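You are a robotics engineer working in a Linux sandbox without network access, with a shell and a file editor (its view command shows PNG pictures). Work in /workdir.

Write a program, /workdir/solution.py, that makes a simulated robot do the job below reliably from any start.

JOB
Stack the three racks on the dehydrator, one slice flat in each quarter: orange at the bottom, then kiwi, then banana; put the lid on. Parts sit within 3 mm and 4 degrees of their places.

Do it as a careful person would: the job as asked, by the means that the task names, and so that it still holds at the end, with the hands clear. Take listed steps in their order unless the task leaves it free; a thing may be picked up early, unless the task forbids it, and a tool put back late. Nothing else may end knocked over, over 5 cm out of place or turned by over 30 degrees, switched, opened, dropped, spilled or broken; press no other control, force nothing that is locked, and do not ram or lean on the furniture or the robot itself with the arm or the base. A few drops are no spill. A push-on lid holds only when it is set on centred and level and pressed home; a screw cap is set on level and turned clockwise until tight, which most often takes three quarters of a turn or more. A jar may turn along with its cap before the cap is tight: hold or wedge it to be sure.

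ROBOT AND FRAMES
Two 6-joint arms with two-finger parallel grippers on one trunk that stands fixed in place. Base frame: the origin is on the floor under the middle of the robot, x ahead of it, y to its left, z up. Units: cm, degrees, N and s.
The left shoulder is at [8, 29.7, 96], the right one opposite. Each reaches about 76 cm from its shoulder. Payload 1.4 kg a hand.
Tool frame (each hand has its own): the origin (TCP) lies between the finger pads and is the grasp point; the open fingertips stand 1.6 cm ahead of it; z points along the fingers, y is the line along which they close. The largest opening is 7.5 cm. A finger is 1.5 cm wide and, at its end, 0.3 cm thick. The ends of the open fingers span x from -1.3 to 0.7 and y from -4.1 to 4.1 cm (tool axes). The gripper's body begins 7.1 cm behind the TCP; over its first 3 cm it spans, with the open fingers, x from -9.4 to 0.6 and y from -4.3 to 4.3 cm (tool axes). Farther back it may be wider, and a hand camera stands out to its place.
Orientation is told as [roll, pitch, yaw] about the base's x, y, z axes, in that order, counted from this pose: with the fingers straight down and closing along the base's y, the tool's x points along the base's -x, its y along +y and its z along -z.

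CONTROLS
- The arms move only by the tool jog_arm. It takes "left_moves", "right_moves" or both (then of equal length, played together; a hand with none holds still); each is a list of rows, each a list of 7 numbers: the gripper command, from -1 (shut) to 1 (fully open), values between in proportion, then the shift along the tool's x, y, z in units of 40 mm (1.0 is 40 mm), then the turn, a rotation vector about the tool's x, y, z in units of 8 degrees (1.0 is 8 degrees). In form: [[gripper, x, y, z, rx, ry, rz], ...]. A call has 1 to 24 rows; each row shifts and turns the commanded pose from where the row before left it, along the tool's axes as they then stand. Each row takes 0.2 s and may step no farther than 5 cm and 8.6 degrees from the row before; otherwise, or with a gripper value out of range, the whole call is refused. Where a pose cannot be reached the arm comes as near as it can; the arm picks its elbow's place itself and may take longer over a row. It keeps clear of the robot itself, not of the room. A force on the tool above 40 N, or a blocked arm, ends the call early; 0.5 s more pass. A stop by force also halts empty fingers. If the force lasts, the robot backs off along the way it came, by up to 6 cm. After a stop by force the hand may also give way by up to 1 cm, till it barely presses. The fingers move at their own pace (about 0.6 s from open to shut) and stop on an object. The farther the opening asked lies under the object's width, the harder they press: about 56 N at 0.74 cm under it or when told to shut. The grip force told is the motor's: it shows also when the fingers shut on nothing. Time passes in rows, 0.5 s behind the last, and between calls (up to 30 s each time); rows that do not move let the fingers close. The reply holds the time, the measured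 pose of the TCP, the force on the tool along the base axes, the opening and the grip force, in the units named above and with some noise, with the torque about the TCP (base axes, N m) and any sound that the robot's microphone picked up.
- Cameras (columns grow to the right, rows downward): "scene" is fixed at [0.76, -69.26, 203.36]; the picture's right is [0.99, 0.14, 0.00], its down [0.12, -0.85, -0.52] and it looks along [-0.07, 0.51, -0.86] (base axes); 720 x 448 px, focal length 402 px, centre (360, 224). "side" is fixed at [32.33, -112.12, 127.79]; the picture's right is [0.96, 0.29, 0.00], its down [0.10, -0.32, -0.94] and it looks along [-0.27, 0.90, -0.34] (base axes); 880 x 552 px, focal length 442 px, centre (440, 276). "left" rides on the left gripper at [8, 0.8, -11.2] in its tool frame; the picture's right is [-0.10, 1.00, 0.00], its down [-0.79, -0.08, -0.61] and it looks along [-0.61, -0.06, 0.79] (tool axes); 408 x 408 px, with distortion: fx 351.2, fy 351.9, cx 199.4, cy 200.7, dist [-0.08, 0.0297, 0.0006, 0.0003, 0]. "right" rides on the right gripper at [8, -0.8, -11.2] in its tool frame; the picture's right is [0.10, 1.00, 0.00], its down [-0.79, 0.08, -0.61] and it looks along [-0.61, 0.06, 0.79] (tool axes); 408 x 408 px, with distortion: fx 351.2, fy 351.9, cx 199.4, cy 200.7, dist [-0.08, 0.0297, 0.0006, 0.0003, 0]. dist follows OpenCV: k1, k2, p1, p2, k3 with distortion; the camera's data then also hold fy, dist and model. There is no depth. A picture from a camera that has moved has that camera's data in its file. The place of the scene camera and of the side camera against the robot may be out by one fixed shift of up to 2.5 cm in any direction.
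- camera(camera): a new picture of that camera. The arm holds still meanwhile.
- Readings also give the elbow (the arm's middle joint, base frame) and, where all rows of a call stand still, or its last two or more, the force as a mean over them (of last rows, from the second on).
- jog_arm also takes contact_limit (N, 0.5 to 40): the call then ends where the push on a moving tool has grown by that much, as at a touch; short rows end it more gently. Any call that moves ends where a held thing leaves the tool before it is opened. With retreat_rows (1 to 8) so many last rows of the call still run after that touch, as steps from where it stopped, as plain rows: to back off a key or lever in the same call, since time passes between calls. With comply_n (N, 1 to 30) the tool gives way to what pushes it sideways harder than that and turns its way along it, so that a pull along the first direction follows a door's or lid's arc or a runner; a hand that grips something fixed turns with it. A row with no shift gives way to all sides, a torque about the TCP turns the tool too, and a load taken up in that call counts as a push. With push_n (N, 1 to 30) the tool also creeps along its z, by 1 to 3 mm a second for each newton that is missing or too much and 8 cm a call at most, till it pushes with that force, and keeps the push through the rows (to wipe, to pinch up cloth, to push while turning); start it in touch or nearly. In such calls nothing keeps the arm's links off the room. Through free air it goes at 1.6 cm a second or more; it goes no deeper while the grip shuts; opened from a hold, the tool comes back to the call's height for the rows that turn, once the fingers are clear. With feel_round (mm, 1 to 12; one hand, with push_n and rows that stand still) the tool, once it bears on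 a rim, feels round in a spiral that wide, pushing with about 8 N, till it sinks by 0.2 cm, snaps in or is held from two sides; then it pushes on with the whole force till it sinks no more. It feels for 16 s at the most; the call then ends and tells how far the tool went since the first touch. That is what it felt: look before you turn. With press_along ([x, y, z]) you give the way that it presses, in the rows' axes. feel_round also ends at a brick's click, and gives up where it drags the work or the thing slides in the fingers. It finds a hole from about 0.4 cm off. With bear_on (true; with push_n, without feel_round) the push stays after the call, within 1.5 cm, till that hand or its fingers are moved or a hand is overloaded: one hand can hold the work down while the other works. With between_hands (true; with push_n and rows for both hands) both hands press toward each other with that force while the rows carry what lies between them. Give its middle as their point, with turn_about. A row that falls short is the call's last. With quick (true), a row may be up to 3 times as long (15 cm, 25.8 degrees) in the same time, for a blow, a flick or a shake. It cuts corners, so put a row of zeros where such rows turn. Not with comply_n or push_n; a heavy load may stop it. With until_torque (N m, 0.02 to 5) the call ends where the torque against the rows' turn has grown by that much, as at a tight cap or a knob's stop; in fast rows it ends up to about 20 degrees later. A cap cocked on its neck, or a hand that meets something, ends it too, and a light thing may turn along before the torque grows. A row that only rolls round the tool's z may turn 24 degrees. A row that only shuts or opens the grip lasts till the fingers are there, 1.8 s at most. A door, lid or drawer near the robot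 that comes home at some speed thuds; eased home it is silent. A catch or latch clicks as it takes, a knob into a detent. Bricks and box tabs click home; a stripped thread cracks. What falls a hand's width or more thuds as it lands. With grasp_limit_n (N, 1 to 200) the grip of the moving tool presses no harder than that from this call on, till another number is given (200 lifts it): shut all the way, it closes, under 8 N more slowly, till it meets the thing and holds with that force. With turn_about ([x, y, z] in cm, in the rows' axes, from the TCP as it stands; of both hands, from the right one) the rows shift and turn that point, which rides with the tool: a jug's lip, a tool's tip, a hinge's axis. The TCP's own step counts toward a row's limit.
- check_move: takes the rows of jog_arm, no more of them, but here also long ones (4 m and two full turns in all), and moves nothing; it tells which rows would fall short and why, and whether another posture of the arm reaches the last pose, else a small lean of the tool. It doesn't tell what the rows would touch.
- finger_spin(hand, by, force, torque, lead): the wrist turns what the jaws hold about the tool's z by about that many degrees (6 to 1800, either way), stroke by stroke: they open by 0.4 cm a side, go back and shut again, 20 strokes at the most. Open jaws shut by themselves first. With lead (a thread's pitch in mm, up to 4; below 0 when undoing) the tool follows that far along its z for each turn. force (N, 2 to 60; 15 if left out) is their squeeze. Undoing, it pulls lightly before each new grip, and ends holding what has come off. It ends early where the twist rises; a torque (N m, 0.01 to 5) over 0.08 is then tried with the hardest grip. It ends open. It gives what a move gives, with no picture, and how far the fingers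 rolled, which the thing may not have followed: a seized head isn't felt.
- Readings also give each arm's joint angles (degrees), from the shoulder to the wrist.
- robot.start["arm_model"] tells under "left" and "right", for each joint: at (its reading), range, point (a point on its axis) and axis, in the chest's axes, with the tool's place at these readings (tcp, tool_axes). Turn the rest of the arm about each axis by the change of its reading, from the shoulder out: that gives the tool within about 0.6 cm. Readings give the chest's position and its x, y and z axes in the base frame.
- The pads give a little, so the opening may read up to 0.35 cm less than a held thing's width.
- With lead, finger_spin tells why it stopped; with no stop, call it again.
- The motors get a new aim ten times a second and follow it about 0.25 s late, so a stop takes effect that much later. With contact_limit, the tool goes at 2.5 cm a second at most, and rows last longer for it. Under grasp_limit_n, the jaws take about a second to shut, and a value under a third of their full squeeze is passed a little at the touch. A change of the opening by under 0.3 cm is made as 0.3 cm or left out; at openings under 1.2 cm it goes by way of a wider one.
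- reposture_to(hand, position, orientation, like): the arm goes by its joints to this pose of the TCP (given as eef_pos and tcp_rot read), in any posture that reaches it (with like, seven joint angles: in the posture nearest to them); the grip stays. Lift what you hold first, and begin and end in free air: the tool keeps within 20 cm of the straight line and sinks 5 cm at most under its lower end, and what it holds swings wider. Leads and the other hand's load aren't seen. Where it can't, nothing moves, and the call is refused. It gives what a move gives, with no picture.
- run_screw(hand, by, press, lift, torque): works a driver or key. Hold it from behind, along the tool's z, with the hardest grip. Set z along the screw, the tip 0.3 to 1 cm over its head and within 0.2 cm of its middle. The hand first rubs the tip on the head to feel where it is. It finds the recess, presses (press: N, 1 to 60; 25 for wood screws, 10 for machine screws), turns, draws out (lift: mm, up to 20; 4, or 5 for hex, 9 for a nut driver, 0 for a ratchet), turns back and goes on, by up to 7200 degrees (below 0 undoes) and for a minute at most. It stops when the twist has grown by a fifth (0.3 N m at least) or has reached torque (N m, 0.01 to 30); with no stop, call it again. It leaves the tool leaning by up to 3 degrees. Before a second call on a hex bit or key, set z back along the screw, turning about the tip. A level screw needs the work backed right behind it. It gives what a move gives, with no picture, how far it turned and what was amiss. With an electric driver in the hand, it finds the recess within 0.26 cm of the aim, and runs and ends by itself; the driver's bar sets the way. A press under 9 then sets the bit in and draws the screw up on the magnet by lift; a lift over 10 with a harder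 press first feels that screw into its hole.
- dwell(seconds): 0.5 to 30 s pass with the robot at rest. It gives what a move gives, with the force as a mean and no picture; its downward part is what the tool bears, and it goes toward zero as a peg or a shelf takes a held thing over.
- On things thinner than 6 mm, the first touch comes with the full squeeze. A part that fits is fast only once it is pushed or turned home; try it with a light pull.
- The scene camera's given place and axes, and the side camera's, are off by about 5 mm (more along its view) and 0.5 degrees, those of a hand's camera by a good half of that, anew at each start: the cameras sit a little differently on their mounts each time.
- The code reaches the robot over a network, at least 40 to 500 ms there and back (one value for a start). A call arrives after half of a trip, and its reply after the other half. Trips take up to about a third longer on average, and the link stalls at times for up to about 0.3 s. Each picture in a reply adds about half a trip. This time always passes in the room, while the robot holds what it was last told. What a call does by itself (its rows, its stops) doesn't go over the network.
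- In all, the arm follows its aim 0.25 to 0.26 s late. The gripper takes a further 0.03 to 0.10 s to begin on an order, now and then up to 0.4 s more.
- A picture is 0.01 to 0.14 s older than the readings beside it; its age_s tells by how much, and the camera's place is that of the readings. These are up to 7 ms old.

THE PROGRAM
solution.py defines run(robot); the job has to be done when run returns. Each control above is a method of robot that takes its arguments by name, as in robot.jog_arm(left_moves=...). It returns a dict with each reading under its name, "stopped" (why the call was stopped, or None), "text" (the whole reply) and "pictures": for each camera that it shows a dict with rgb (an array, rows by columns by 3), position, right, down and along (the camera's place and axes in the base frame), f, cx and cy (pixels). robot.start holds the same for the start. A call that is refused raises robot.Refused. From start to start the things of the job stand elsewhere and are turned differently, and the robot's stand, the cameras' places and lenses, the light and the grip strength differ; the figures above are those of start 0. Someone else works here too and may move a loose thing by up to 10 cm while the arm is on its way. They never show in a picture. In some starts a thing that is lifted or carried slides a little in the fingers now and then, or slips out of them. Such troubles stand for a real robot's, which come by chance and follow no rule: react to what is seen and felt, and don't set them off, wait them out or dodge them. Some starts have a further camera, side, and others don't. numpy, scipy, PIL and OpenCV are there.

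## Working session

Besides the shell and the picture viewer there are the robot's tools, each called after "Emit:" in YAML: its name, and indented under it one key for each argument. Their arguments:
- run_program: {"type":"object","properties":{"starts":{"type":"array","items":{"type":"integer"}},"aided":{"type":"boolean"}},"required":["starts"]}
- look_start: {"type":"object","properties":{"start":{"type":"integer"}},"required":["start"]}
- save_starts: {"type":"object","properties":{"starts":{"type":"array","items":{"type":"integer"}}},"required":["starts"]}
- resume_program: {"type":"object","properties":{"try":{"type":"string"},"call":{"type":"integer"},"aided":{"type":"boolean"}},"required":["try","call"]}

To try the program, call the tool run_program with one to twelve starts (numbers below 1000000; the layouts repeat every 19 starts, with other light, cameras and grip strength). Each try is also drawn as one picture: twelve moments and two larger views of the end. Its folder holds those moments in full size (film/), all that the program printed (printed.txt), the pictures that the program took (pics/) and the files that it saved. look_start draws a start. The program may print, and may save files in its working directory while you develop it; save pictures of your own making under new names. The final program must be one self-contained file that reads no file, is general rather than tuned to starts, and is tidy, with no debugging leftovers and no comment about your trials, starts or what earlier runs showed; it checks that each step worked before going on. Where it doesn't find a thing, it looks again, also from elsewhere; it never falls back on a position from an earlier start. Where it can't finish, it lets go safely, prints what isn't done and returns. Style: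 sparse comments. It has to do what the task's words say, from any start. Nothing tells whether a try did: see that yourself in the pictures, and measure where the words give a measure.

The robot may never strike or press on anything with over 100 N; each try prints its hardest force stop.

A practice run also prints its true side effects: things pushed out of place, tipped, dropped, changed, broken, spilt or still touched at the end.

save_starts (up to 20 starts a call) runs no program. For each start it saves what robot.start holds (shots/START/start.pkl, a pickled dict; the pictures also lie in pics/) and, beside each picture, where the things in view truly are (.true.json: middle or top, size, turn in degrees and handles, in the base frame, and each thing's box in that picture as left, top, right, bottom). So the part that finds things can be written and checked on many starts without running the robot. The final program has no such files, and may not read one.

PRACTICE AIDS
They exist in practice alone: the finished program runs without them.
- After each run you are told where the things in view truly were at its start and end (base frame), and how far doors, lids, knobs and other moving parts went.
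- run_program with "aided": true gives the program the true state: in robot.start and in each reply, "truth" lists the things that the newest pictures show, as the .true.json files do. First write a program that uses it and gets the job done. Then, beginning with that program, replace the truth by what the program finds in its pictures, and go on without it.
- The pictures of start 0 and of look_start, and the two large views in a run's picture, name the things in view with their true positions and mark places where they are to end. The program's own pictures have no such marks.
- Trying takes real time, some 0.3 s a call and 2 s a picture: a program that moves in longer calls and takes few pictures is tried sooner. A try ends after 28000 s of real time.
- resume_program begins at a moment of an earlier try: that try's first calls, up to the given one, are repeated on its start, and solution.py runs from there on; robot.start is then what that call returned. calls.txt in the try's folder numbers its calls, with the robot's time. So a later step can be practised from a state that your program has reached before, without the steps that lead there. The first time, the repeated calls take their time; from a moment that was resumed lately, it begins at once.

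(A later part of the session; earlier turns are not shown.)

View /workdir/v/g.png

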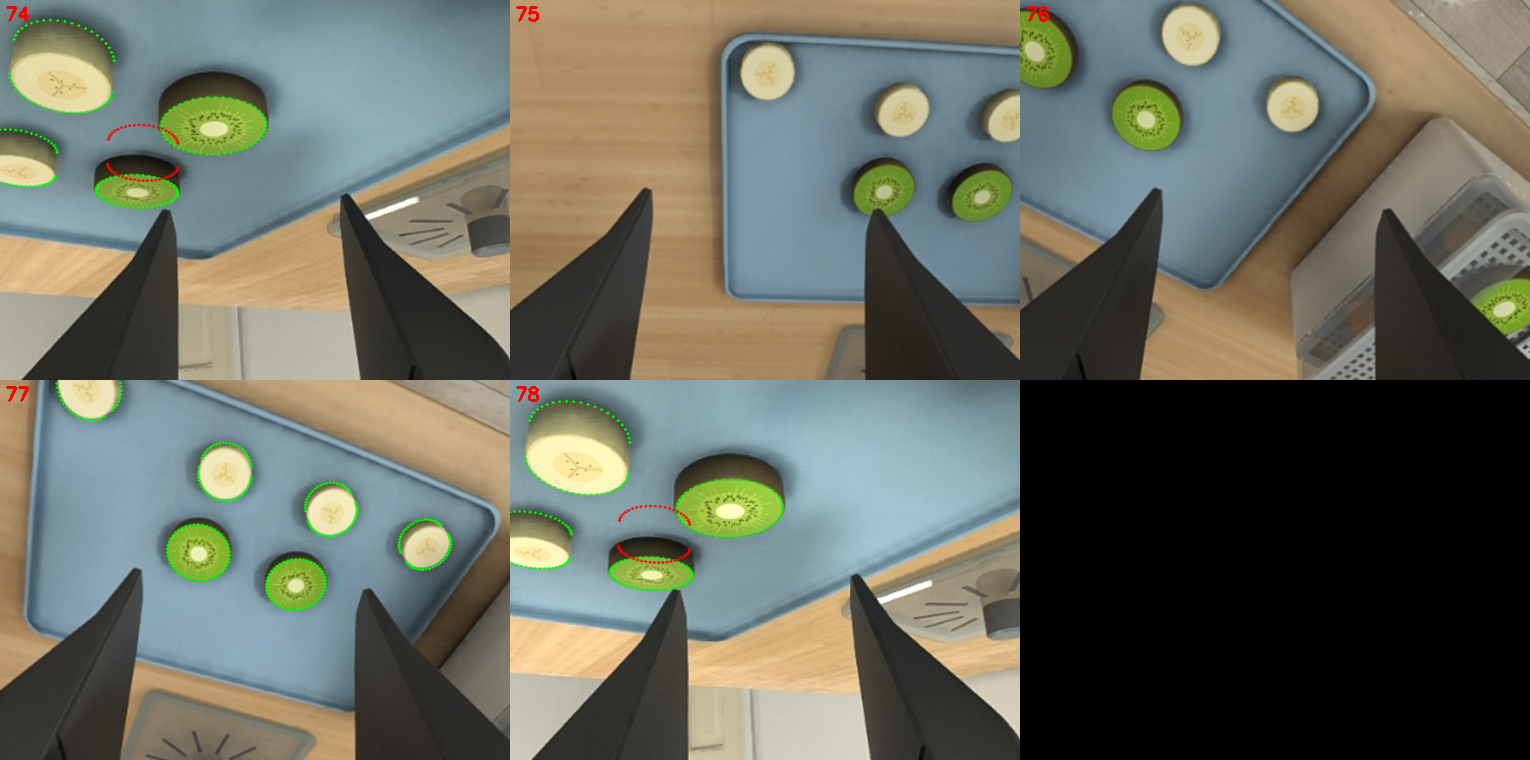

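```bash
cd /workdir && wc -l src/*.py && cat src/job.py
```

```text
   298 src/arm.py
   106 src/dbg.py
    26 src/exp1.py
    27 src/exp10.py
    17 src/exp11.py
    28 src/exp12.py
    13 src/exp13.py
    32 src/exp14.py
    32 src/exp15.py
    46 src/exp2.py
    54 src/exp3.py
    11 src/exp4.py
     9 src/exp5.py
    17 src/exp6.py
    37 src/exp7.py
    49 src/exp8.py
    29 src/exp9.py
    47 src/exp_common.py
   100 src/find.py
   423 src/job.py
    74 src/job0.py
   158 src/kin.py
    42 src/models.py
   284 src/parts.py
   132 src/plan.py
   124 src/room.py
   214 src/see.py
   335 src/table.py
  2764 total


# ---------------------------------------------------------------- handling the parts

LAYERS = (Rack, None), (Rack, ORANGE), (Rack, KIWI), (Lid, BANANA)


class Job(Table):
    SEATS = {Base: 0.87, Rack: 3.3}

    def __init__(self, robot):
        super().__init__(robot)
        self.bays, self.base_leeway, self.corrections = [], 3.6, collections.Counter()

    # -- picking up

    def glimpse(self, part, view):
        """Whether a picture shows a part; what it shows is taken in."""
        before = part.sighting
        if isinstance(part.kind, Fruit):
            self.observe(view, part.centre.copy(), 12, keep=part)
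        else:
            fit = self.sight(part, view, 11)
            if fit:
                self.update(part, fit)
        return part.sighting is not before

    def revisit(self, part, arm):
        """Looks for a part from farther off, and forgets it if it is not there."""
        for away, turned in ((22, 0), (28, 25), (20, -25)):
            self.face(arm, part.centre, away, turned=turned)
            if self.glimpse(part, arm.look()):
                return True
        self.forget(part)
        self.hints.append((part.kind, part.centre))
        return False

    def forget(self, part):
        self.calibration.release(part)
        self.loose = [place for place in self.loose if place is not part]

    def approach(self, arm, part, hover, opening):
        """Goes to a pose near a part and makes sure that the part is still where it was."""
        planned, arm.opening = part.frame.copy(), opening
        self.go(arm, hover)
        at_hand = self.glimpse(part, arm.look())
        found = at_hand or self.revisit(part, arm)
        at_hand or note("unseen", part.kind.name)
        far, angle = distance(planned, part.frame)
        if not found or far > 1.0 or angle > 6:
            if isinstance(part.kind, Fruit) and self.tray and not self.over_stack(planned[:3, 3]):
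                self.review_tray()
            raise Trouble(f"the {part.kind.name} lies elsewhere")
        if not at_hand:
            arm.opening = opening
            self.go(arm, hover)

    def close_on(self, arm, kind):
        if not isinstance(kind, Fruit):
            # Jaws that start to shut from close by meet the part gently.
            arm.grip(kind.width + kind.ease, Arm.UNLIMITED)
            arm.grip(kind.width - kind.bite, kind.squeeze)
            return arm.holds()
        for deeper in (0, 0.12):
            arm.pinch(kind.width + kind.ease - deeper)
            if arm.holds():
                return True
            arm.grip(kind.width + 0.8)
        return False

    def take(self, arm, part, yaw, lean):
        kind, opening = part.kind, part.kind.width + part.kind.spare
        self.approach(arm, part, backed(grasp_on(kind, part.frame, yaw, lean), 6), opening)
        frame = part.likely
        goal = grasp_on(kind, frame, yaw, lean)
        self.mishaps.append(goal)
        note("seen", kind.name, twist_between(part.frame, part.seen), check(part.seen, kind))
        if self.room(part).clearance(arm, grasp_on(kind, part.frame, yaw, lean), opening) < 0.1:
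            raise Trouble(f"something is too near the {kind.name}")
        arm.reach(backed(goal, 1.8), 0.2)
        arm.reach(goal, 0.12, step=0.6)
        note("at grasp", twist_between(arm.tool, goal), "lag", arm.lag, "F", arm.reply[f"{arm.hand}_ft_force"])
        held = inv(arm.tool) @ frame @ pose(turn(yaw if isinstance(kind, Fruit) else 0))
        held[1, 3] -= apply(held, kind.hold * UP)[1]
        arm.held = part, held
        if not self.close_on(arm, kind):
            arm.held = None
            arm.grip(max(opening, arm.gap + 0.3))
            arm.move(backed(goal, 4))
            raise Trouble(f"the fingers missed the {kind.name}")
        if not isinstance(kind, Fruit) and part.height == kind.origin and tilt(part.frame) < 3:
            self.bays.append(Place(kind, part.frame))
        self.forget(part)
        if arm.move(shifted(goal, 1.5 * UP), step=0.8) and (not arm.holds() or arm.move(shifted(goal, 1.5 * UP))):
            raise Trouble(f"the {kind.name} could not be lifted")
        if not arm.holds():
            self.measure_load(arm, arm.look())
        self.mishaps.pop()

    # -- putting down

    def measure_load(self, arm, view):
        """Finds how the part now sits in the fingers."""
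        part, held = arm.held
        guess, soft = arm.tool @ held, isinstance(part.kind, Fruit)
        if soft:
            fit = part.kind.measure(view, guess, arm.gap)
        else:
            fit = part.kind.measure(view, guess)
            fit = fit and fit.turned_toward(heading(guess[:3, 0]), part.kind.period)
        off = distance(guess, fit.frame)[0] if fit else math.inf
        note("load", *((fit.share, fit.count, twist_between(guess, fit.frame)) if fit else ("none",)), check(fit.frame if fit else guess, part.kind), arm.reply[f"{arm.hand}_grasp_force"])
        if not (soft and off < 1 or arm.holds()):
            raise Trouble(f"the {part.kind.name} slipped out")
        if off < 2:
            seen = arm.mount @ fit.local
            if soft:
                # A slice's distance from the camera is less sure than its bearing, and it swings level as it is set down.
                ray = seen[:3, 3] - arm.mount[:3, 3]
                ray /= np.linalg.norm(ray)
                seen = shifted(seen, -0.5 * ray * np.clip((seen - held)[:3, 3] @ ray, -0.3, 0.3))
                seen = pose(held[:3, :3], seen[:3, 3] + (held - seen)[:3, 2] * 0.4 * (distance(seen, held)[1] > 5))
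            arm.held = part, seen

    def put_yaw(self, arm, target):
        room, held = self.room(), inv(arm.held[1])
        yaws = range(0, 360, 5 if isinstance(target.kind, Fruit) else 90)
        worth, yaw = max((merit(room, arm, target.frame @ pose(turn(yaw)) @ held, target.opening, target.hover), yaw) for yaw in yaws)
        if not np.isfinite(worth):
            raise Trouble(f"the {target.kind.name} cannot be put down as it is held")
        return pose(turn(yaw))

    def put(self, arm, target):
        spin = self.put_yaw(arm, target)
        (self.lay if isinstance(target.kind, Fruit) else self.seat)(arm, target, spin)
        part, held = arm.held
        part.height, part.sighting, part.in_rack, part.fixes = target.place().height, None, None, 0
        part.put(arm.tool @ held)
        if isinstance(part.kind, Fruit):
            part.put(pose(None, target.centre))
            part.in_rack = target.local[:3, 3] if target.exact else None
        self.loose.append(part)
        arm.held = None
        arm.grip(target.opening)
        arm.move(shifted(arm.tool, (target.hover + 0.5) * UP), step=1.5, rest=1)

    def lay(self, arm, target, spin):
        part, frame = arm.held[0], target.frame
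        hover = shifted(frame @ spin @ inv(arm.held[1]), target.hover * UP)
        # The hand keeps on in one direction, so that the play of its joints is the same for the picture and the laying.
        bearing = heading(target.centre - arm.kin.foot)
        lead = turn(bearing) @ [-0.6, math.copysign(0.8, wrap(heading(part.centre - arm.kin.foot) - bearing)), 0]
        self.go(arm, shifted(hover, 2.5 * lead + UP))
        arm.move(shifted(hover, lead), step=0.6, rest=1)
        view = arm.look()
        self.measure_load(arm, view)
        view.hide_slice(part.kind, arm.tool @ arm.held[1])
        before = target.centre
        if self.observe(view, before, 10) and target.exact:
            frame = levelled(self.top.seen @ target.local)
        note("rack", frame is not target.frame and twist_between(target.frame, frame))
        if apart(before, target.centre) > 1 or not Planner(self).is_free(target, part, 0):
            raise Trouble(f"the place for the {part.kind.name} has changed")
        goal = frame @ spin @ inv(arm.held[1])
        arm.reach(shifted(goal, (target.hover - 0.5) * UP), 0.3, step=0.6)
        arm.reach(shifted(goal, 0.7 * UP), 0.15)
        arm.reach(shifted(goal, 0.12 * UP), 0.1, step=0.4)
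        note("at put", twist_between(arm.tool, goal), "F", arm.reply[f"{arm.hand}_ft_force"], told_near(arm.tool @ arm.held[1], target.kind))
        low_look(self, arm, target)

    def seat(self, arm, target, spin):
        self.go(arm, shifted(target.frame @ spin @ inv(arm.held[1]), target.hover * UP))
        self.measure_load(arm, arm.look())
        goal = target.frame @ spin @ inv(arm.held[1])
        arm.reach(shifted(goal, 1.3 * UP), 0.12)
        for limit in (6, 12, 18):
            if not arm.move(shifted(goal, 0.2 * UP), step=0.25, rest=1, contact_limit=limit):
                break
        if target.exact and arm.tool[2, 3] < goal[2, 3] + 0.45:
            arm.reach(shifted(goal, 0.2 * UP), 0.08)
        note("lower", twist_between(goal, arm.tool), arm.tool[2, 3] - goal[2, 3], "F", arm.reply[f"{arm.hand}_ft_force"])
        arm.move(shifted(goal, -(0.1 if target.exact else 0.4) * UP), step=0.2, rest=1, contact_limit=6)
        note("lower", twist_between(goal, arm.tool), arm.tool[2, 3] - goal[2, 3], "F", arm.reply[f"{arm.hand}_ft_force"])
        self.measure_load(arm, arm.look())
        if target.exact and not self.sits(arm.tool @ arm.held[1], target.frame):
            raise Trouble(f"the {target.kind.name} did not go down")
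        if target.exact and self.top.kind is Base:
            self.draw_base(arm)

    def draw_base(self, arm):
        """Slides the dehydrator a little closer, by the rack just set on it, if its far quarters are hard to reach."""
        base, planner = self.top, Planner(self)
        shifts = [self.inward(point, 59, 0, self.base_leeway) for point in apply(base.frame, Rack.quarters)]
        wanted, ways = np.linalg.norm(shifts, axis=1).max(), [turn(heading(sum(shifts)) + aside)[:, 0] for aside in range(-45, 46, 15)]
        shift = max((way * planner.free_run(base, way, wanted) for way in ways), key=lambda shift: shift @ sum(shifts))
        if np.linalg.norm(shift) > 1.4:
            note("PULL base", shift, base.centre, told_near(base.frame, Base))
            start = arm.tool
            arm.haul(shift)
            shift = (arm.tool - start)[:3, 3] * [1, 1, 0]
            self.base_leeway = max(self.base_leeway - np.linalg.norm(shift), 0)
            self.calibration.release(base)
            base.sighting, base.frame = None, shifted(base.frame, shift)
            self.measure_load(arm, arm.look())
            note("drawn", shift, base.centre, told_near(base.frame, Base))

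    def carry(self, move):
        note("MOVE", move.part.kind.name, move.arm.hand, move.merit, "lean", move.lean, move.part.centre, "to", move.target.centre, move.target.exact)
        self.take(move.arm, move.part, move.yaw, move.lean)
        self.put(move.arm, move.target)

    def recover(self):
        """Frees the hands after a step that failed."""
        for arm in self.arms:
            if arm.held and arm.holds():
                part = arm.held[0]
                try:
                    arm.move(shifted(arm.tool, 2 * UP))
                    self.put(arm, Target(part.kind, part, np.eye(4), exact=False))
                except Trouble:
                    if arm.holds():
                        arm.move(pose(arm.tool[:3, :3], [*arm.tool[:2, 3], self.height + 1.5]), step=0.5, contact_limit=8)
            if arm.held:
                note("lost", arm.held[0].kind.name, arm.tool[:3, 3])
                part, held = arm.held
                self.hints += [(part.kind, point) for point in np.linspace(part.centre, (arm.tool @ held)[:3, 3], 4)]
                arm.held = None
                arm.grip(min(arm.gap + 1.5, Arm.OPEN))
            if self.room().clearance(arm, arm.tool) < 2:
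                arm.move(shifted(arm.tool, 3 * UP))

    def persist(self, step):
        """Repeats a step until it says that its work is done."""
        failures = 0
        for _ in range(45):
            try:
                if step():
                    return
                failures = 0
            except Trouble as trouble:
                note("TROUBLE", trouble)
                self.recover()
                failures += 1
                if failures == 9:
                    raise
        raise Trouble("too many tries failed")

    def account_for(self, kind, count, least):
        """Looks where parts were lost while some of a kind are missing, and everywhere if too few are left."""
        points = {tuple(np.round(point[:2] / 8)): point for lost, point in self.hints if lost is kind}
        self.hints = [hint for hint in self.hints if hint[0] is not kind]
        for (away, turned), point in itertools.product(((26, 0), (32, 30), (26, -30)), reversed(points.values())):
            if len(self.all(kind)) < count:
                point = np.array([*point[:2], self.top.centre[2] if self.over_stack(point) else self.height + 1])
                arm = self.nearer_arm(point)
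                self.face(arm, point, away, turned=turned)
                if isinstance(kind, Fruit):
                    self.observe(arm.look(), point, 18)
                else:
                    self.gather(kind, [arm.look()])
        self.search(kind, least)
        if len(self.all(kind)) < least:
            raise Trouble(f"no {kind.name} was found")

    # -- the racks and the lid

    def draw_closer(self, pull):
        arm, part, planned = pull.arm, pull.part, pull.part.centre.copy()
        note("PULL", part.kind.name, part.centre, (pull.end - pull.start)[:3, 3], tilt(pose(pull.start[:3, :3] @ FINGERS_DOWN)))
        self.approach(arm, part, shifted(backed(pull.start, 3), 3 * UP), CLAW)
        start, end = (shifted(tool, part.likely[:3, 3] - planned) for tool in (pull.start, pull.end))
        way = (end - start)[:3, 3] * [1, 1, 0] / apart(start[:3, 3], end[:3, 3])
        if part.kind is not Lid:
            arm.reach(shifted(start, 2.2 * UP), 0.3)
            arm.reach(start, 0.2)
            arm.move(end, step=0.8, rest=1, contact_limit=20)
        else:
            press = pose(rot([0, math.radians(4), 0]), [1.9, 0, 0.3])
            arm.reach(shifted(start, 0.5 * UP), 0.2)
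            arm.move(start, start @ press, end @ press, step=0.5, rest=1)
        note("pulled", arm.tool[:3, 3] - start[:3, 3], arm.reply[f"{arm.hand}_ft_force"])
        self.calibration.release(part)
        part.sighting, part.frame = None, shifted(part.frame, (arm.tool - start)[:3, 3] * [0.9, 0.9, 0])
        free = shifted(arm.tool, -0.6 * way * (part.kind is not Lid))
        arm.move(free, shifted(free, 3.5 * UP), step=1.5)
        self.revisit(part, arm)
        note("drawn", part.centre - planned)

    def inward(self, point, easy, least, most):
        """The shift that brings a point within `easy` of the nearer arm."""
        foot = self.nearer_arm(point).kin.foot
        return turn(heading(foot - point))[:, 0] * np.clip(apart(foot, point) - easy, least, most)

    def sits(self, frame, seat):
        """Whether a part in this pose has sunk into its seat all round."""
        rim = apply(inv(seat) @ frame, circle(HALF, 0, 4))
        note("sits", rim.mean(axis=0), rim[:, 2], told_near(frame, Rack), told_near(self.stack[0].frame, Base))
        return rim[:, 2].max() < 0.45 and np.linalg.norm(rim.mean(axis=0)) < 0.7

    def toward_axis(self):
        """A small shift from the middle of the top rack that keeps the stack plumb over the dehydrator."""
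        offset = apply(inv(self.top.frame), self.stack[0].centre) * [1, 1, 0]
        return np.clip(offset, -0.1, 0.1) * (np.linalg.norm(offset) < 0.6)

    def add(self, kind, fruit):
        """One step toward the next rack or the lid, over a rack that is full of a fruit. True once it sits."""
        if not any(self.over_stack(part.centre, 14) for part in self.all(kind)):
            if not fruit:
                self.check_top()
            elif not self.fill(fruit):
                return False
        self.account_for(kind, 4 - len(self.stack) if kind is Rack else 1, 1)
        rise = self.SEATS[self.top.kind] + kind.origin - Rack.origin
        seat, planner = Target(kind, self.top, pose(None, rise * UP + self.toward_axis())), Planner(self)
        parts = sorted(self.all(kind), key=lambda part: apart(self.left.kin.foot, part.centre))
        for part in parts:
            if self.over_stack(part.centre, 14):
                if not self.revisit(part, self.left):
                    return False
                if self.sits(part.seen, self.top.seen @ seat.local):
                    self.loose = [place for place in self.loose if not self.over_stack(place.centre)]
                    self.stack.append(part)
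                    return True
                parts = [part]
                break
        stops = [Target(kind, bay, pose(None, UP * (kind.origin - bay.height)), exact=False) for bay in self.bays]
        if self.tray and kind is Lid:
            play = np.maximum(Tray.half - HALF - 2, 0)
            stops += [Target(kind, self.tray, pose(None, [*share * play, kind.origin + Tray.floor]), exact=False) for share in (-1, 0, 1)]
        if self.over_stack(parts[0].centre, 14):
            move = planner.relay(parts[0], stops, [seat]) or planner.move(parts[0], seat)
        else:
            move = best(planner.move(part, seat) for part in parts)
            if not move and kind is Lid:
                move = planner.relay(parts[0], stops, [seat])
        if move:
            self.carry(move)
            if move.target is not seat:
                self.revisit(move.part, self.nearer_arm(move.part.centre))
            return False
        pull = best(planner.pull(part, self.inward(part.centre, 56 if kind is Rack else 62, 5.5, 17.5)) for part in parts)
        if not pull:
            raise Trouble(f"the {kind.name} is out of reach")
        self.draw_closer(pull)
        return False

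    # -- the slices

    def stops(self, fruit, support, spots, spacing):
        """Those spots on a support that are free and lie best for both arms, as places to hand a slice over."""
        points = apply(support.frame, spots)

        def distances(point):
            return np.linalg.norm((points - point)[:, :2], axis=1)

        cost = sum(np.maximum(distances(arm.kin.foot) - easy, 0) ** 2 for arm, easy in ((self.left, 45), (self.right, 56)))
        cost[self.room(support).elbow_room(points - fruit.origin * UP) < fruit.radius + spacing / 2] = math.inf
        stops = []
        while len(stops) < 6 and np.isfinite(cost).any():
            stops.append(Target(fruit, support, pose(None, spots[cost.argmin()]), exact=False))
            cost[distances(stops[-1].centre) < spacing] = math.inf
        return stops

    def tray_stops(self, fruit):
        spans = [np.linspace(-half, half, round(4 * half)) for half in Tray.half - fruit.radius - 1.4]
        spots = np.array([[x, y, Tray.floor + fruit.origin] for x in spans[0] for y in spans[1]])
        return self.stops(fruit, self.tray, spots, 2) if self.tray else []

    def table_stops(self, fruit):
        """The table is sure to lie between the things that have stood on it."""
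        feet = [apply(place.frame, shell(place.kind)) for place in (self.top, self.tray, *self.bays) if place]
        hull = cv2.convexHull(np.vstack(feet)[:, :2].astype(np.float32))
        spots = [[x, y, fruit.origin] for x in range(15, 70) for y in range(-35, 36)
                 if cv2.pointPolygonTest(hull, (x, y), True) > fruit.radius]
        return self.stops(fruit, Place(Tray, pose(None, self.height * UP)), np.array(spots), 3)

    def fill(self, fruit):
        """One step toward a full top rack. True once each quarter has its slice, flat in its middle."""
        middles = Rack.quarters + fruit.origin * UP + self.toward_axis() / 2
        quarters = [Target(fruit, self.top, pose(None, middle)) for middle in middles]

        def laid(within):
            return {quarter: part for quarter in quarters for part in self.all(fruit)
                    if np.linalg.norm(part.centre - quarter.centre) < within and tilt(part.seen) < 6}

        done = laid(1.0)
        if len(done) == 4:
            self.check_top()
            note("FINAL", *[(part.centre - quarter.centre)[:2] * 10 for quarter, part in laid(1.0).items()])
            done = laid(min(0.2 + 0.015 * self.corrections[fruit], 0.3))
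            if len(done) == 4:
                return True
            self.corrections[fruit] += 1
        self.account_for(fruit, 4, len(done) + 1)
        planner = Planner(self)
        empty = [quarter for quarter in quarters if quarter not in done]
        parts = [part for part in self.all(fruit) if part not in done.values()]
        strays = [part for part in parts if self.over_stack(part.centre)]
        if strays:
            move = best(planner.move(part, quarter) for part in strays for quarter in empty)
        else:
            moves = [[planner.move(part, quarter) for quarter in empty] for part in parts]
            scores = np.array([[move.merit if move else -5 for move in row] for row in moves]).reshape(len(parts), len(empty))
            move = best(moves[i][j] for i, j in zip(*optimize.linear_sum_assignment(-scores)))
        for enough, find_stops in ((3, self.tray_stops), (2.4, self.table_stops)):
            if not move or move.merit < enough:
                stops = find_stops(fruit)
                move = best([move, *(planner.relay(part, stops, empty) for part in strays or parts)])
        if not move:
            for part in parts:
                self.revisit(part, self.nearer_arm(part.centre))
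            raise Trouble(f"no {fruit.name} slice can be brought to its quarter")
        self.carry(move)
        if not self.glimpse(move.part, move.arm.look()):
            note("unseen after put")
            self.revisit(move.part, move.arm)
        note("laid", (move.part.centre - move.target.centre) * 10, "true", true_offset(move.part.frame, fruit), move.part.fixes)
        return False

    def do(self):
        self.survey()
        for kind, fruit in LAYERS:
            self.persist(functools.partial(self.add, kind, fruit))
```

```bash
cd /workdir && cat src/plan.py src/room.py
```

```text
# ---------------------------------------------------------------- choosing how to hold a part

LEANS = np.arange(0, 58, 4)
YAWS = np.arange(0, 360, 10)
RELEASE, CLAW = 0.6, 1.3
NO_LOAD = np.zeros((0, 3))

Move = collections.namedtuple("Move", "merit arm part target yaw lean")
Pull = collections.namedtuple("Pull", "merit arm part start end")


def grasp_on(kind, frame, yaw, lean):
    return frame @ grasp_pose(kind.hold * UP, yaw, lean)


def merit(room, arm, tool, gap, rise):
    """How well a hand can work at a pose and rise from it; minus infinity where it cannot."""
    aside = abs(wrap(heading(tool[:3, 1]) - 90 - heading(tool[:3, 3] - arm.kin.foot)))
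    if aside > 75 or arm.kin.margin(tool) < -3:
        return -math.inf
    margin = min(arm.margin(tool), arm.margin(shifted(tool, rise * UP)))
    clear = room.clearance(arm, tool, gap, NO_LOAD) if margin > 0.3 else 0
    return 0.25 * min(margin, 4) + 3 * min(clear, 1.0) - aside / 100 if clear > 0.2 else -math.inf


def best(moves):
    return max((move for move in moves if move), key=lambda move: move.merit, default=None)


class Target:
    """Where a part is to go, told from the thing that will bear it."""

    def __init__(self, kind, support, local, exact=True):
        self.kind, self.support, self.local, self.exact = kind, support, local, exact
        self.hover = Rack.top + 1.2 if isinstance(kind, Fruit) else 2.4
        self.opening = kind.width + (RELEASE if isinstance(kind, Fruit) else kind.spare)

    @property
    def frame(self):
        return self.support.frame @ self.local

    @property
    def centre(self):
        return self.frame[:3, 3]

    def place(self):
        return Place(self.kind, self.frame, self.support.height + self.local[2, 3])


class Planner:
    """Rates the ways to take parts to targets while nothing moves, as if the parts that are `gone` had left."""

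    def __init__(self, table, *gone):
        self.table, self.room = table, functools.partial(table.room, *gone)
        self.merits = functools.lru_cache(maxsize=None)(self.merits)

    def merits(self, arm, where, without):
        kind, room = where.kind, self.room(without)
        gap, rise = (where.opening, where.hover) if isinstance(where, Target) else (kind.width + kind.spare, 1.5)
        tools = [grasp_on(kind, where.frame, yaw, lean) for lean in LEANS for yaw in YAWS]
        face = UP if isinstance(where, Target) else where.seen[:3, 2]
        return np.reshape([merit(room, arm, tool, gap, rise) - self.qualms(tool, face) for tool in tools], (len(LEANS), -1))

    def qualms(self, tool, face):
        """What speaks against a grasp that closes askew to a tipped face, or is like one that has failed."""
        return (10 * max(abs(tool[:3, 1] @ face) - 0.04, 0)
                + sum(2 * max(1 - np.dot(distance(tool, failed), (1 / 4, 1 / 50)), 0) for failed in self.table.mishaps))

    def is_free(self, target, part, margin=0.2):
        points = apply(target.frame, shell(part.kind) + UP * (0.3 if isinstance(part.kind, Fruit) else 1.0))
        return self.room(part).distances(points).min() > margin

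    def move(self, part, target):
        """The best grasp, by either hand, that serves both to pick a part up and to put it down."""
        round_part, moves = isinstance(part.kind, Fruit), []
        fold = 1 if round_part else len(YAWS) // 4
        cost = abs(LEANS - 12) / 30 + (np.where(LEANS > 42, math.inf, np.maximum(LEANS - 28, 0) / 10) if target.exact else 0)
        for arm in self.table.arms if self.is_free(target, part) else ():
            picks = self.merits(arm, part, part if round_part else None)
            if np.isfinite(picks).any():
                puts = self.merits(arm, target, part if apart(part.centre, target.centre) < 25 - 15 * round_part else None)
                puts = np.tile(puts.reshape(len(LEANS), -1, fold).max(axis=1), len(YAWS) // fold)
                total = picks + puts - cost[:, None]
                row, column = np.unravel_index(total.argmax(), total.shape)
                moves.append(Move(total[row, column], arm, part, target, YAWS[column], LEANS[row]))
        return best(move for move in moves if np.isfinite(move.merit))

    def relay(self, part, stops, targets):
        """The first leg of the best way to any of the targets by way of a stop."""
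        moves, then = [], Planner(self.table, part)
        for stop in stops:
            first, rested = self.move(part, stop), stop.place()
            second = first and best(then.move(rested, target) for target in targets)
            moves.append(second and first._replace(merit=min(first.merit + 2, second.merit) - 1))
        return best(moves)

    def free_run(self, part, way, most):
        """How far a part can slide that way."""
        room, underside = self.room(part), apply(part.frame, shell(part.kind)) + 0.9 * UP
        free = [room.distances(underside + length * way).min() > 0.3 for length in np.arange(0.5, most + 0.1, 0.5)]
        return np.cumprod(free).sum() / 2

    @staticmethod
    def hooks(arm, part, way):
        """Where fingertips can draw a part along: worth, point, lean and the idle travel."""
        if part.kind is Rack:
            wall = 8.6 / np.abs(way @ part.frame[:3, :2]).max()
            for lean, inside, depth in itertools.product((28, 36, 44, 50, 55), (1.4, 2, 2.6, 3.2, 3.8), (1.2, 2.0)):
                idle = inside - (depth - 0.3) * math.tan(math.radians(lean))
                yield depth - lean / 30 - idle, part.centre + (wall - inside) * way + (Rack.top - depth) * UP, lean, idle
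        else:
            # Past some 44 degrees of lean the pads no longer touch the lid, only the smooth fingers do.
            for lean, inside in itertools.product((28, 33, 37, 40, 43, 47, 51), (0.8, 1.3, 2)):
                points = apply(part.frame, square_marks(HALF - inside, 0, 1, span=7, count=7)[:, :3])
                yield inside - (lean / 38) ** 6, min(points, key=lambda point: apart(point, arm.kin.foot)), lean, 0.8

    def pull(self, part, wanted):
        """The best way to draw a part closer by about that shift, the lid by its top, a rack by its near wall."""
        arm, pulls = self.table.nearer_arm(part.centre), []
        room, others = self.room(), self.room(part)
        for aside in range(-40, 41, 10):
            way = turn(heading(wanted) + aside)[:, 0]
            length = self.free_run(part, way, np.linalg.norm(wanted))
            for worth, point, lean, idle in self.hooks(arm, part, way) if length >= 1 else ():
                yaw, gain = heading(point - arm.kin.foot), length * math.cos(math.radians(aside))
                start = grasp_pose(point, yaw, lean)
                end = grasp_pose(point + (length + idle) * way, yaw, max(lean - 1.5 * gain, 28) if part.kind is Lid else lean)
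                worth += gain / 2 + min(merit(room, arm, start, CLAW, 2), merit(others, arm, end, CLAW, 0))
                pulls.append(Pull(worth, arm, part, start, end))
        return best(pull for pull in pulls if np.isfinite(pull.merit))


# ---------------------------------------------------------------- keeping clear of things

PAD = np.array([0.1, 0.0, 1.25])
FINGER_SECTIONS = np.array([[1.6, -0.42, 0.3], [-0.95, -2.2, 0.74], [-4.1, -4.8, 2.1], [-6.15, -9.4, 2.4]])
HAND = np.array([[8.7, 0, -12.1, 1.9], *[[x, 0, -12.1, 0.8] for x in (0, 1.5, 3, 4.5, 6)],
                 *[[x, y, -7.7, 1.6] for x in (-1, -4.4, -7.8) for y in np.linspace(-3.8, 3.8, 5)],
                 *[[-4.4, 0, z, 3.8] for z in (-11, -14)], [-4.4, 0, -16.6, 5.0]])


def fingers(gap):
    depths = np.array([1.6, 1.2, 0.8, 0.3, -0.3, -0.95, -1.6, -2.2, -2.8, -3.4, -4.1, -4.8, -5.5, -6.15])
    back, thick = (np.interp(-depths, -FINGER_SECTIONS[:, 0], FINGER_SECTIONS[:, k]) for k in (1, 2))
    return np.vstack([np.column_stack([x + 0 * depths, side * (gap / 2 + y + 0 * depths), depths])
                      for x in (0.65, back) for y in (0, thick) for side in (-1, 1)])


def grasp_pose(point, yaw, lean):
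    """The pads round an upright line, with the lowest corner of the fingers level with a point on it."""
    tool = tool_pose((0, 0, 0), yaw, lean)
    lowest = apply(tool, FINGER_BACK[:2])[:, 2].min()
    return shifted(tool, point - np.array([*apply(tool, PAD)[:2], lowest]))


def backed(tool, by):
    return tool @ pose(None, [0, 0, -by])


def shell(kind):
    """Points on the underside of a part, in its own axes."""
    if isinstance(kind, Fruit):
        return circle(kind.radius, -kind.origin, 12)
    return square_grid(np.linspace(-1, 1, 9), -kind.origin) * [*(Tray.half if kind is Tray else (HALF, HALF)), 1]


class Room:
    """The table, all that stands on it and the plate that bears the arms, as upright solids."""

    STAND = [0, 0, 89, 1, 0, 15.3, 45, 0, False]

    def __init__(self, places, table):
        self.table = table
        rows = [[*apply(place.frame, [x, y, top]), *place.frame[:2, 0], half_x, half_y, radius, floor]
                for place in places for x, y, half_x, half_y, radius, top, floor in place.kind.solids]
        self.solids = np.array([[0, 0, table, 1, 0, 500, 500, 0, True], self.STAND, *rows], float)

    def distances(self, points):
        x, y, top, cos, sin, half_x, half_y, radius, _ = self.solids.T
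        dx, dy = points[:, :1] - x, points[:, 1:2] - y
        u, v = abs(dx * cos + dy * sin) - half_x, abs(dy * cos - dx * sin) - half_y
        aside = np.hypot(np.maximum(u, 0), np.maximum(v, 0)) + np.minimum(np.maximum(u, v), 0) - radius
        above = points[:, 2:] - top
        return np.hypot(np.maximum(aside, 0), np.maximum(above, 0)) + np.minimum(np.maximum(aside, above), 0)

    def elbow_room(self, points):
        """How far each point is from anything but the table."""
        return self.distances(points)[:, 1:].min(axis=1)

    def hides(self, eye, point, margin=0.3):
        """Whether something tall stands between a camera and a point."""
        distances = self.distances(np.linspace(point + 0.5 * UP, eye, 40))
        return bool((distances[:, self.solids[:, 2] > point[2] + 1.5] < margin).any())

    def clearance(self, arm, tool, gap=None, load=None):
        """The least distance from a hand, its forearm and its load to anything."""
        near = np.vstack([fingers(arm.gap if gap is None else gap), arm.load if load is None else load])
        links = arm.kin.frames(arm.kin.inverse(tool)[0])
        forearm = np.linspace(apply(links[2], arm.kin.points[3]), apply(links[2], arm.kin.points[2]), 6)
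        balls = np.vstack([apply(tool, HAND[:, :3]), forearm])
        radii = np.concatenate([HAND[:, 3], np.full(6, 5.0)])
        return min((self.distances(apply(tool, near)) + self.solids[:, -1]).min(),
                   (self.distances(balls).min(axis=1) - radii).min())

    def route(self, arm, goal):
        """Poses that lead up, round the shoulder and down to a goal, no higher than need be."""
        start, foot = arm.tool, arm.kin.foot * [1, 1, 0]
        ends = [self.clearance(arm, end) - 0.2 for end in (start, goal)]
        reach = min(0.3, arm.margin(start) - 0.2, arm.margin(goal) - 0.2)

        def drawn_in(tool):
            for _ in range(25):
                if arm.margin(tool) >= reach:
                    break
                tool = shifted(tool, turn(heading(tool[:3, 3] - foot)) @ [-0.7, 0, 0])
            return tool

        def climb(end, height):
            rise = max(height - end[2, 3], 0)
            return [drawn_in(shifted(end, UP * by)) for by in np.linspace(0, rise, math.ceil(rise / 2) + 1)]

        def arc(a, b):
            swivels = [heading(end[:3, 3] - foot) for end in (a, b)]
            a, b = (pose(turn(-swivel)) @ shifted(end, -foot) for end, swivel in zip((a, b), swivels))
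            sweep = wrap(swivels[1] - swivels[0])
            far, angle = distance(a, b)
            count = math.ceil(max(math.hypot(far, math.radians(sweep) * max(a[0, 3], b[0, 3])) / 2.8, (angle + abs(sweep)) / 6.5, 1))
            return [drawn_in(pose(turn(swivels[0] + sweep * share), foot) @ between(a, b, share))
                    for share in np.arange(1, count + 1) / count]

        for wanted, height in itertools.product((2.0, 1.0, 0.4), self.table + np.arange(0, 40, 2.0)):
            if 0 < height - self.table and height <= min(start[2, 3], goal[2, 3]):
                continue
            up, down = climb(start, height), climb(goal, height)[::-1]
            legs = up[1:], arc(up[-1], down[0]), down[1:]
            needs = np.minimum([ends[0], max(max(ends) + 1.5, 1), ends[1]], wanted) - np.array([0.3, 0, 0.3]) * (wanted < 1)
            if all(self.clearance(arm, tool) >= need and arm.margin(tool) >= reach - 0.3
                   for leg, need in zip(legs, needs) for tool in leg):
                return [tool for leg in legs for tool in leg]
        raise Trouble(f"the {arm.hand} arm has no free way")

    def viewpoints(self, arm, point, away, turned=0.0, slant=0.0):
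        """Free poses from which the hand's camera has a point that far off, the steepest first."""
        ray = arm.mount[:3, :3] @ rot([math.radians(10), 0, 0]) @ UP
        radial, found = heading(point - arm.kin.foot), []
        for lean, yaw, roll in itertools.product(range(-15, 60, 5), (0, -15, 15, -30, 30), (0, -90, 90)):
            tool = tool_pose((0, 0, 0), radial + turned + yaw, lean) @ pose(turn(roll))
            flat = math.degrees(math.acos(-tool[2, :3] @ ray))
            cost = abs(flat - 28 - slant) + 3 * max(flat - 55, 0) + 0.4 * abs(yaw) + 0.3 * abs(roll)
            found += [(cost + 60 * abs(stretch - 1), shifted(tool, point - apply(tool, arm.mount[:3, 3] + stretch * away * ray)))
                      for stretch in (1.0, 0.85, 1.2, 1.45)]
        for _, tool in sorted(found, key=lambda entry: entry[0]):
            if arm.margin(tool) > 1 and self.clearance(arm, tool) > 2.5:
                yield tool
```

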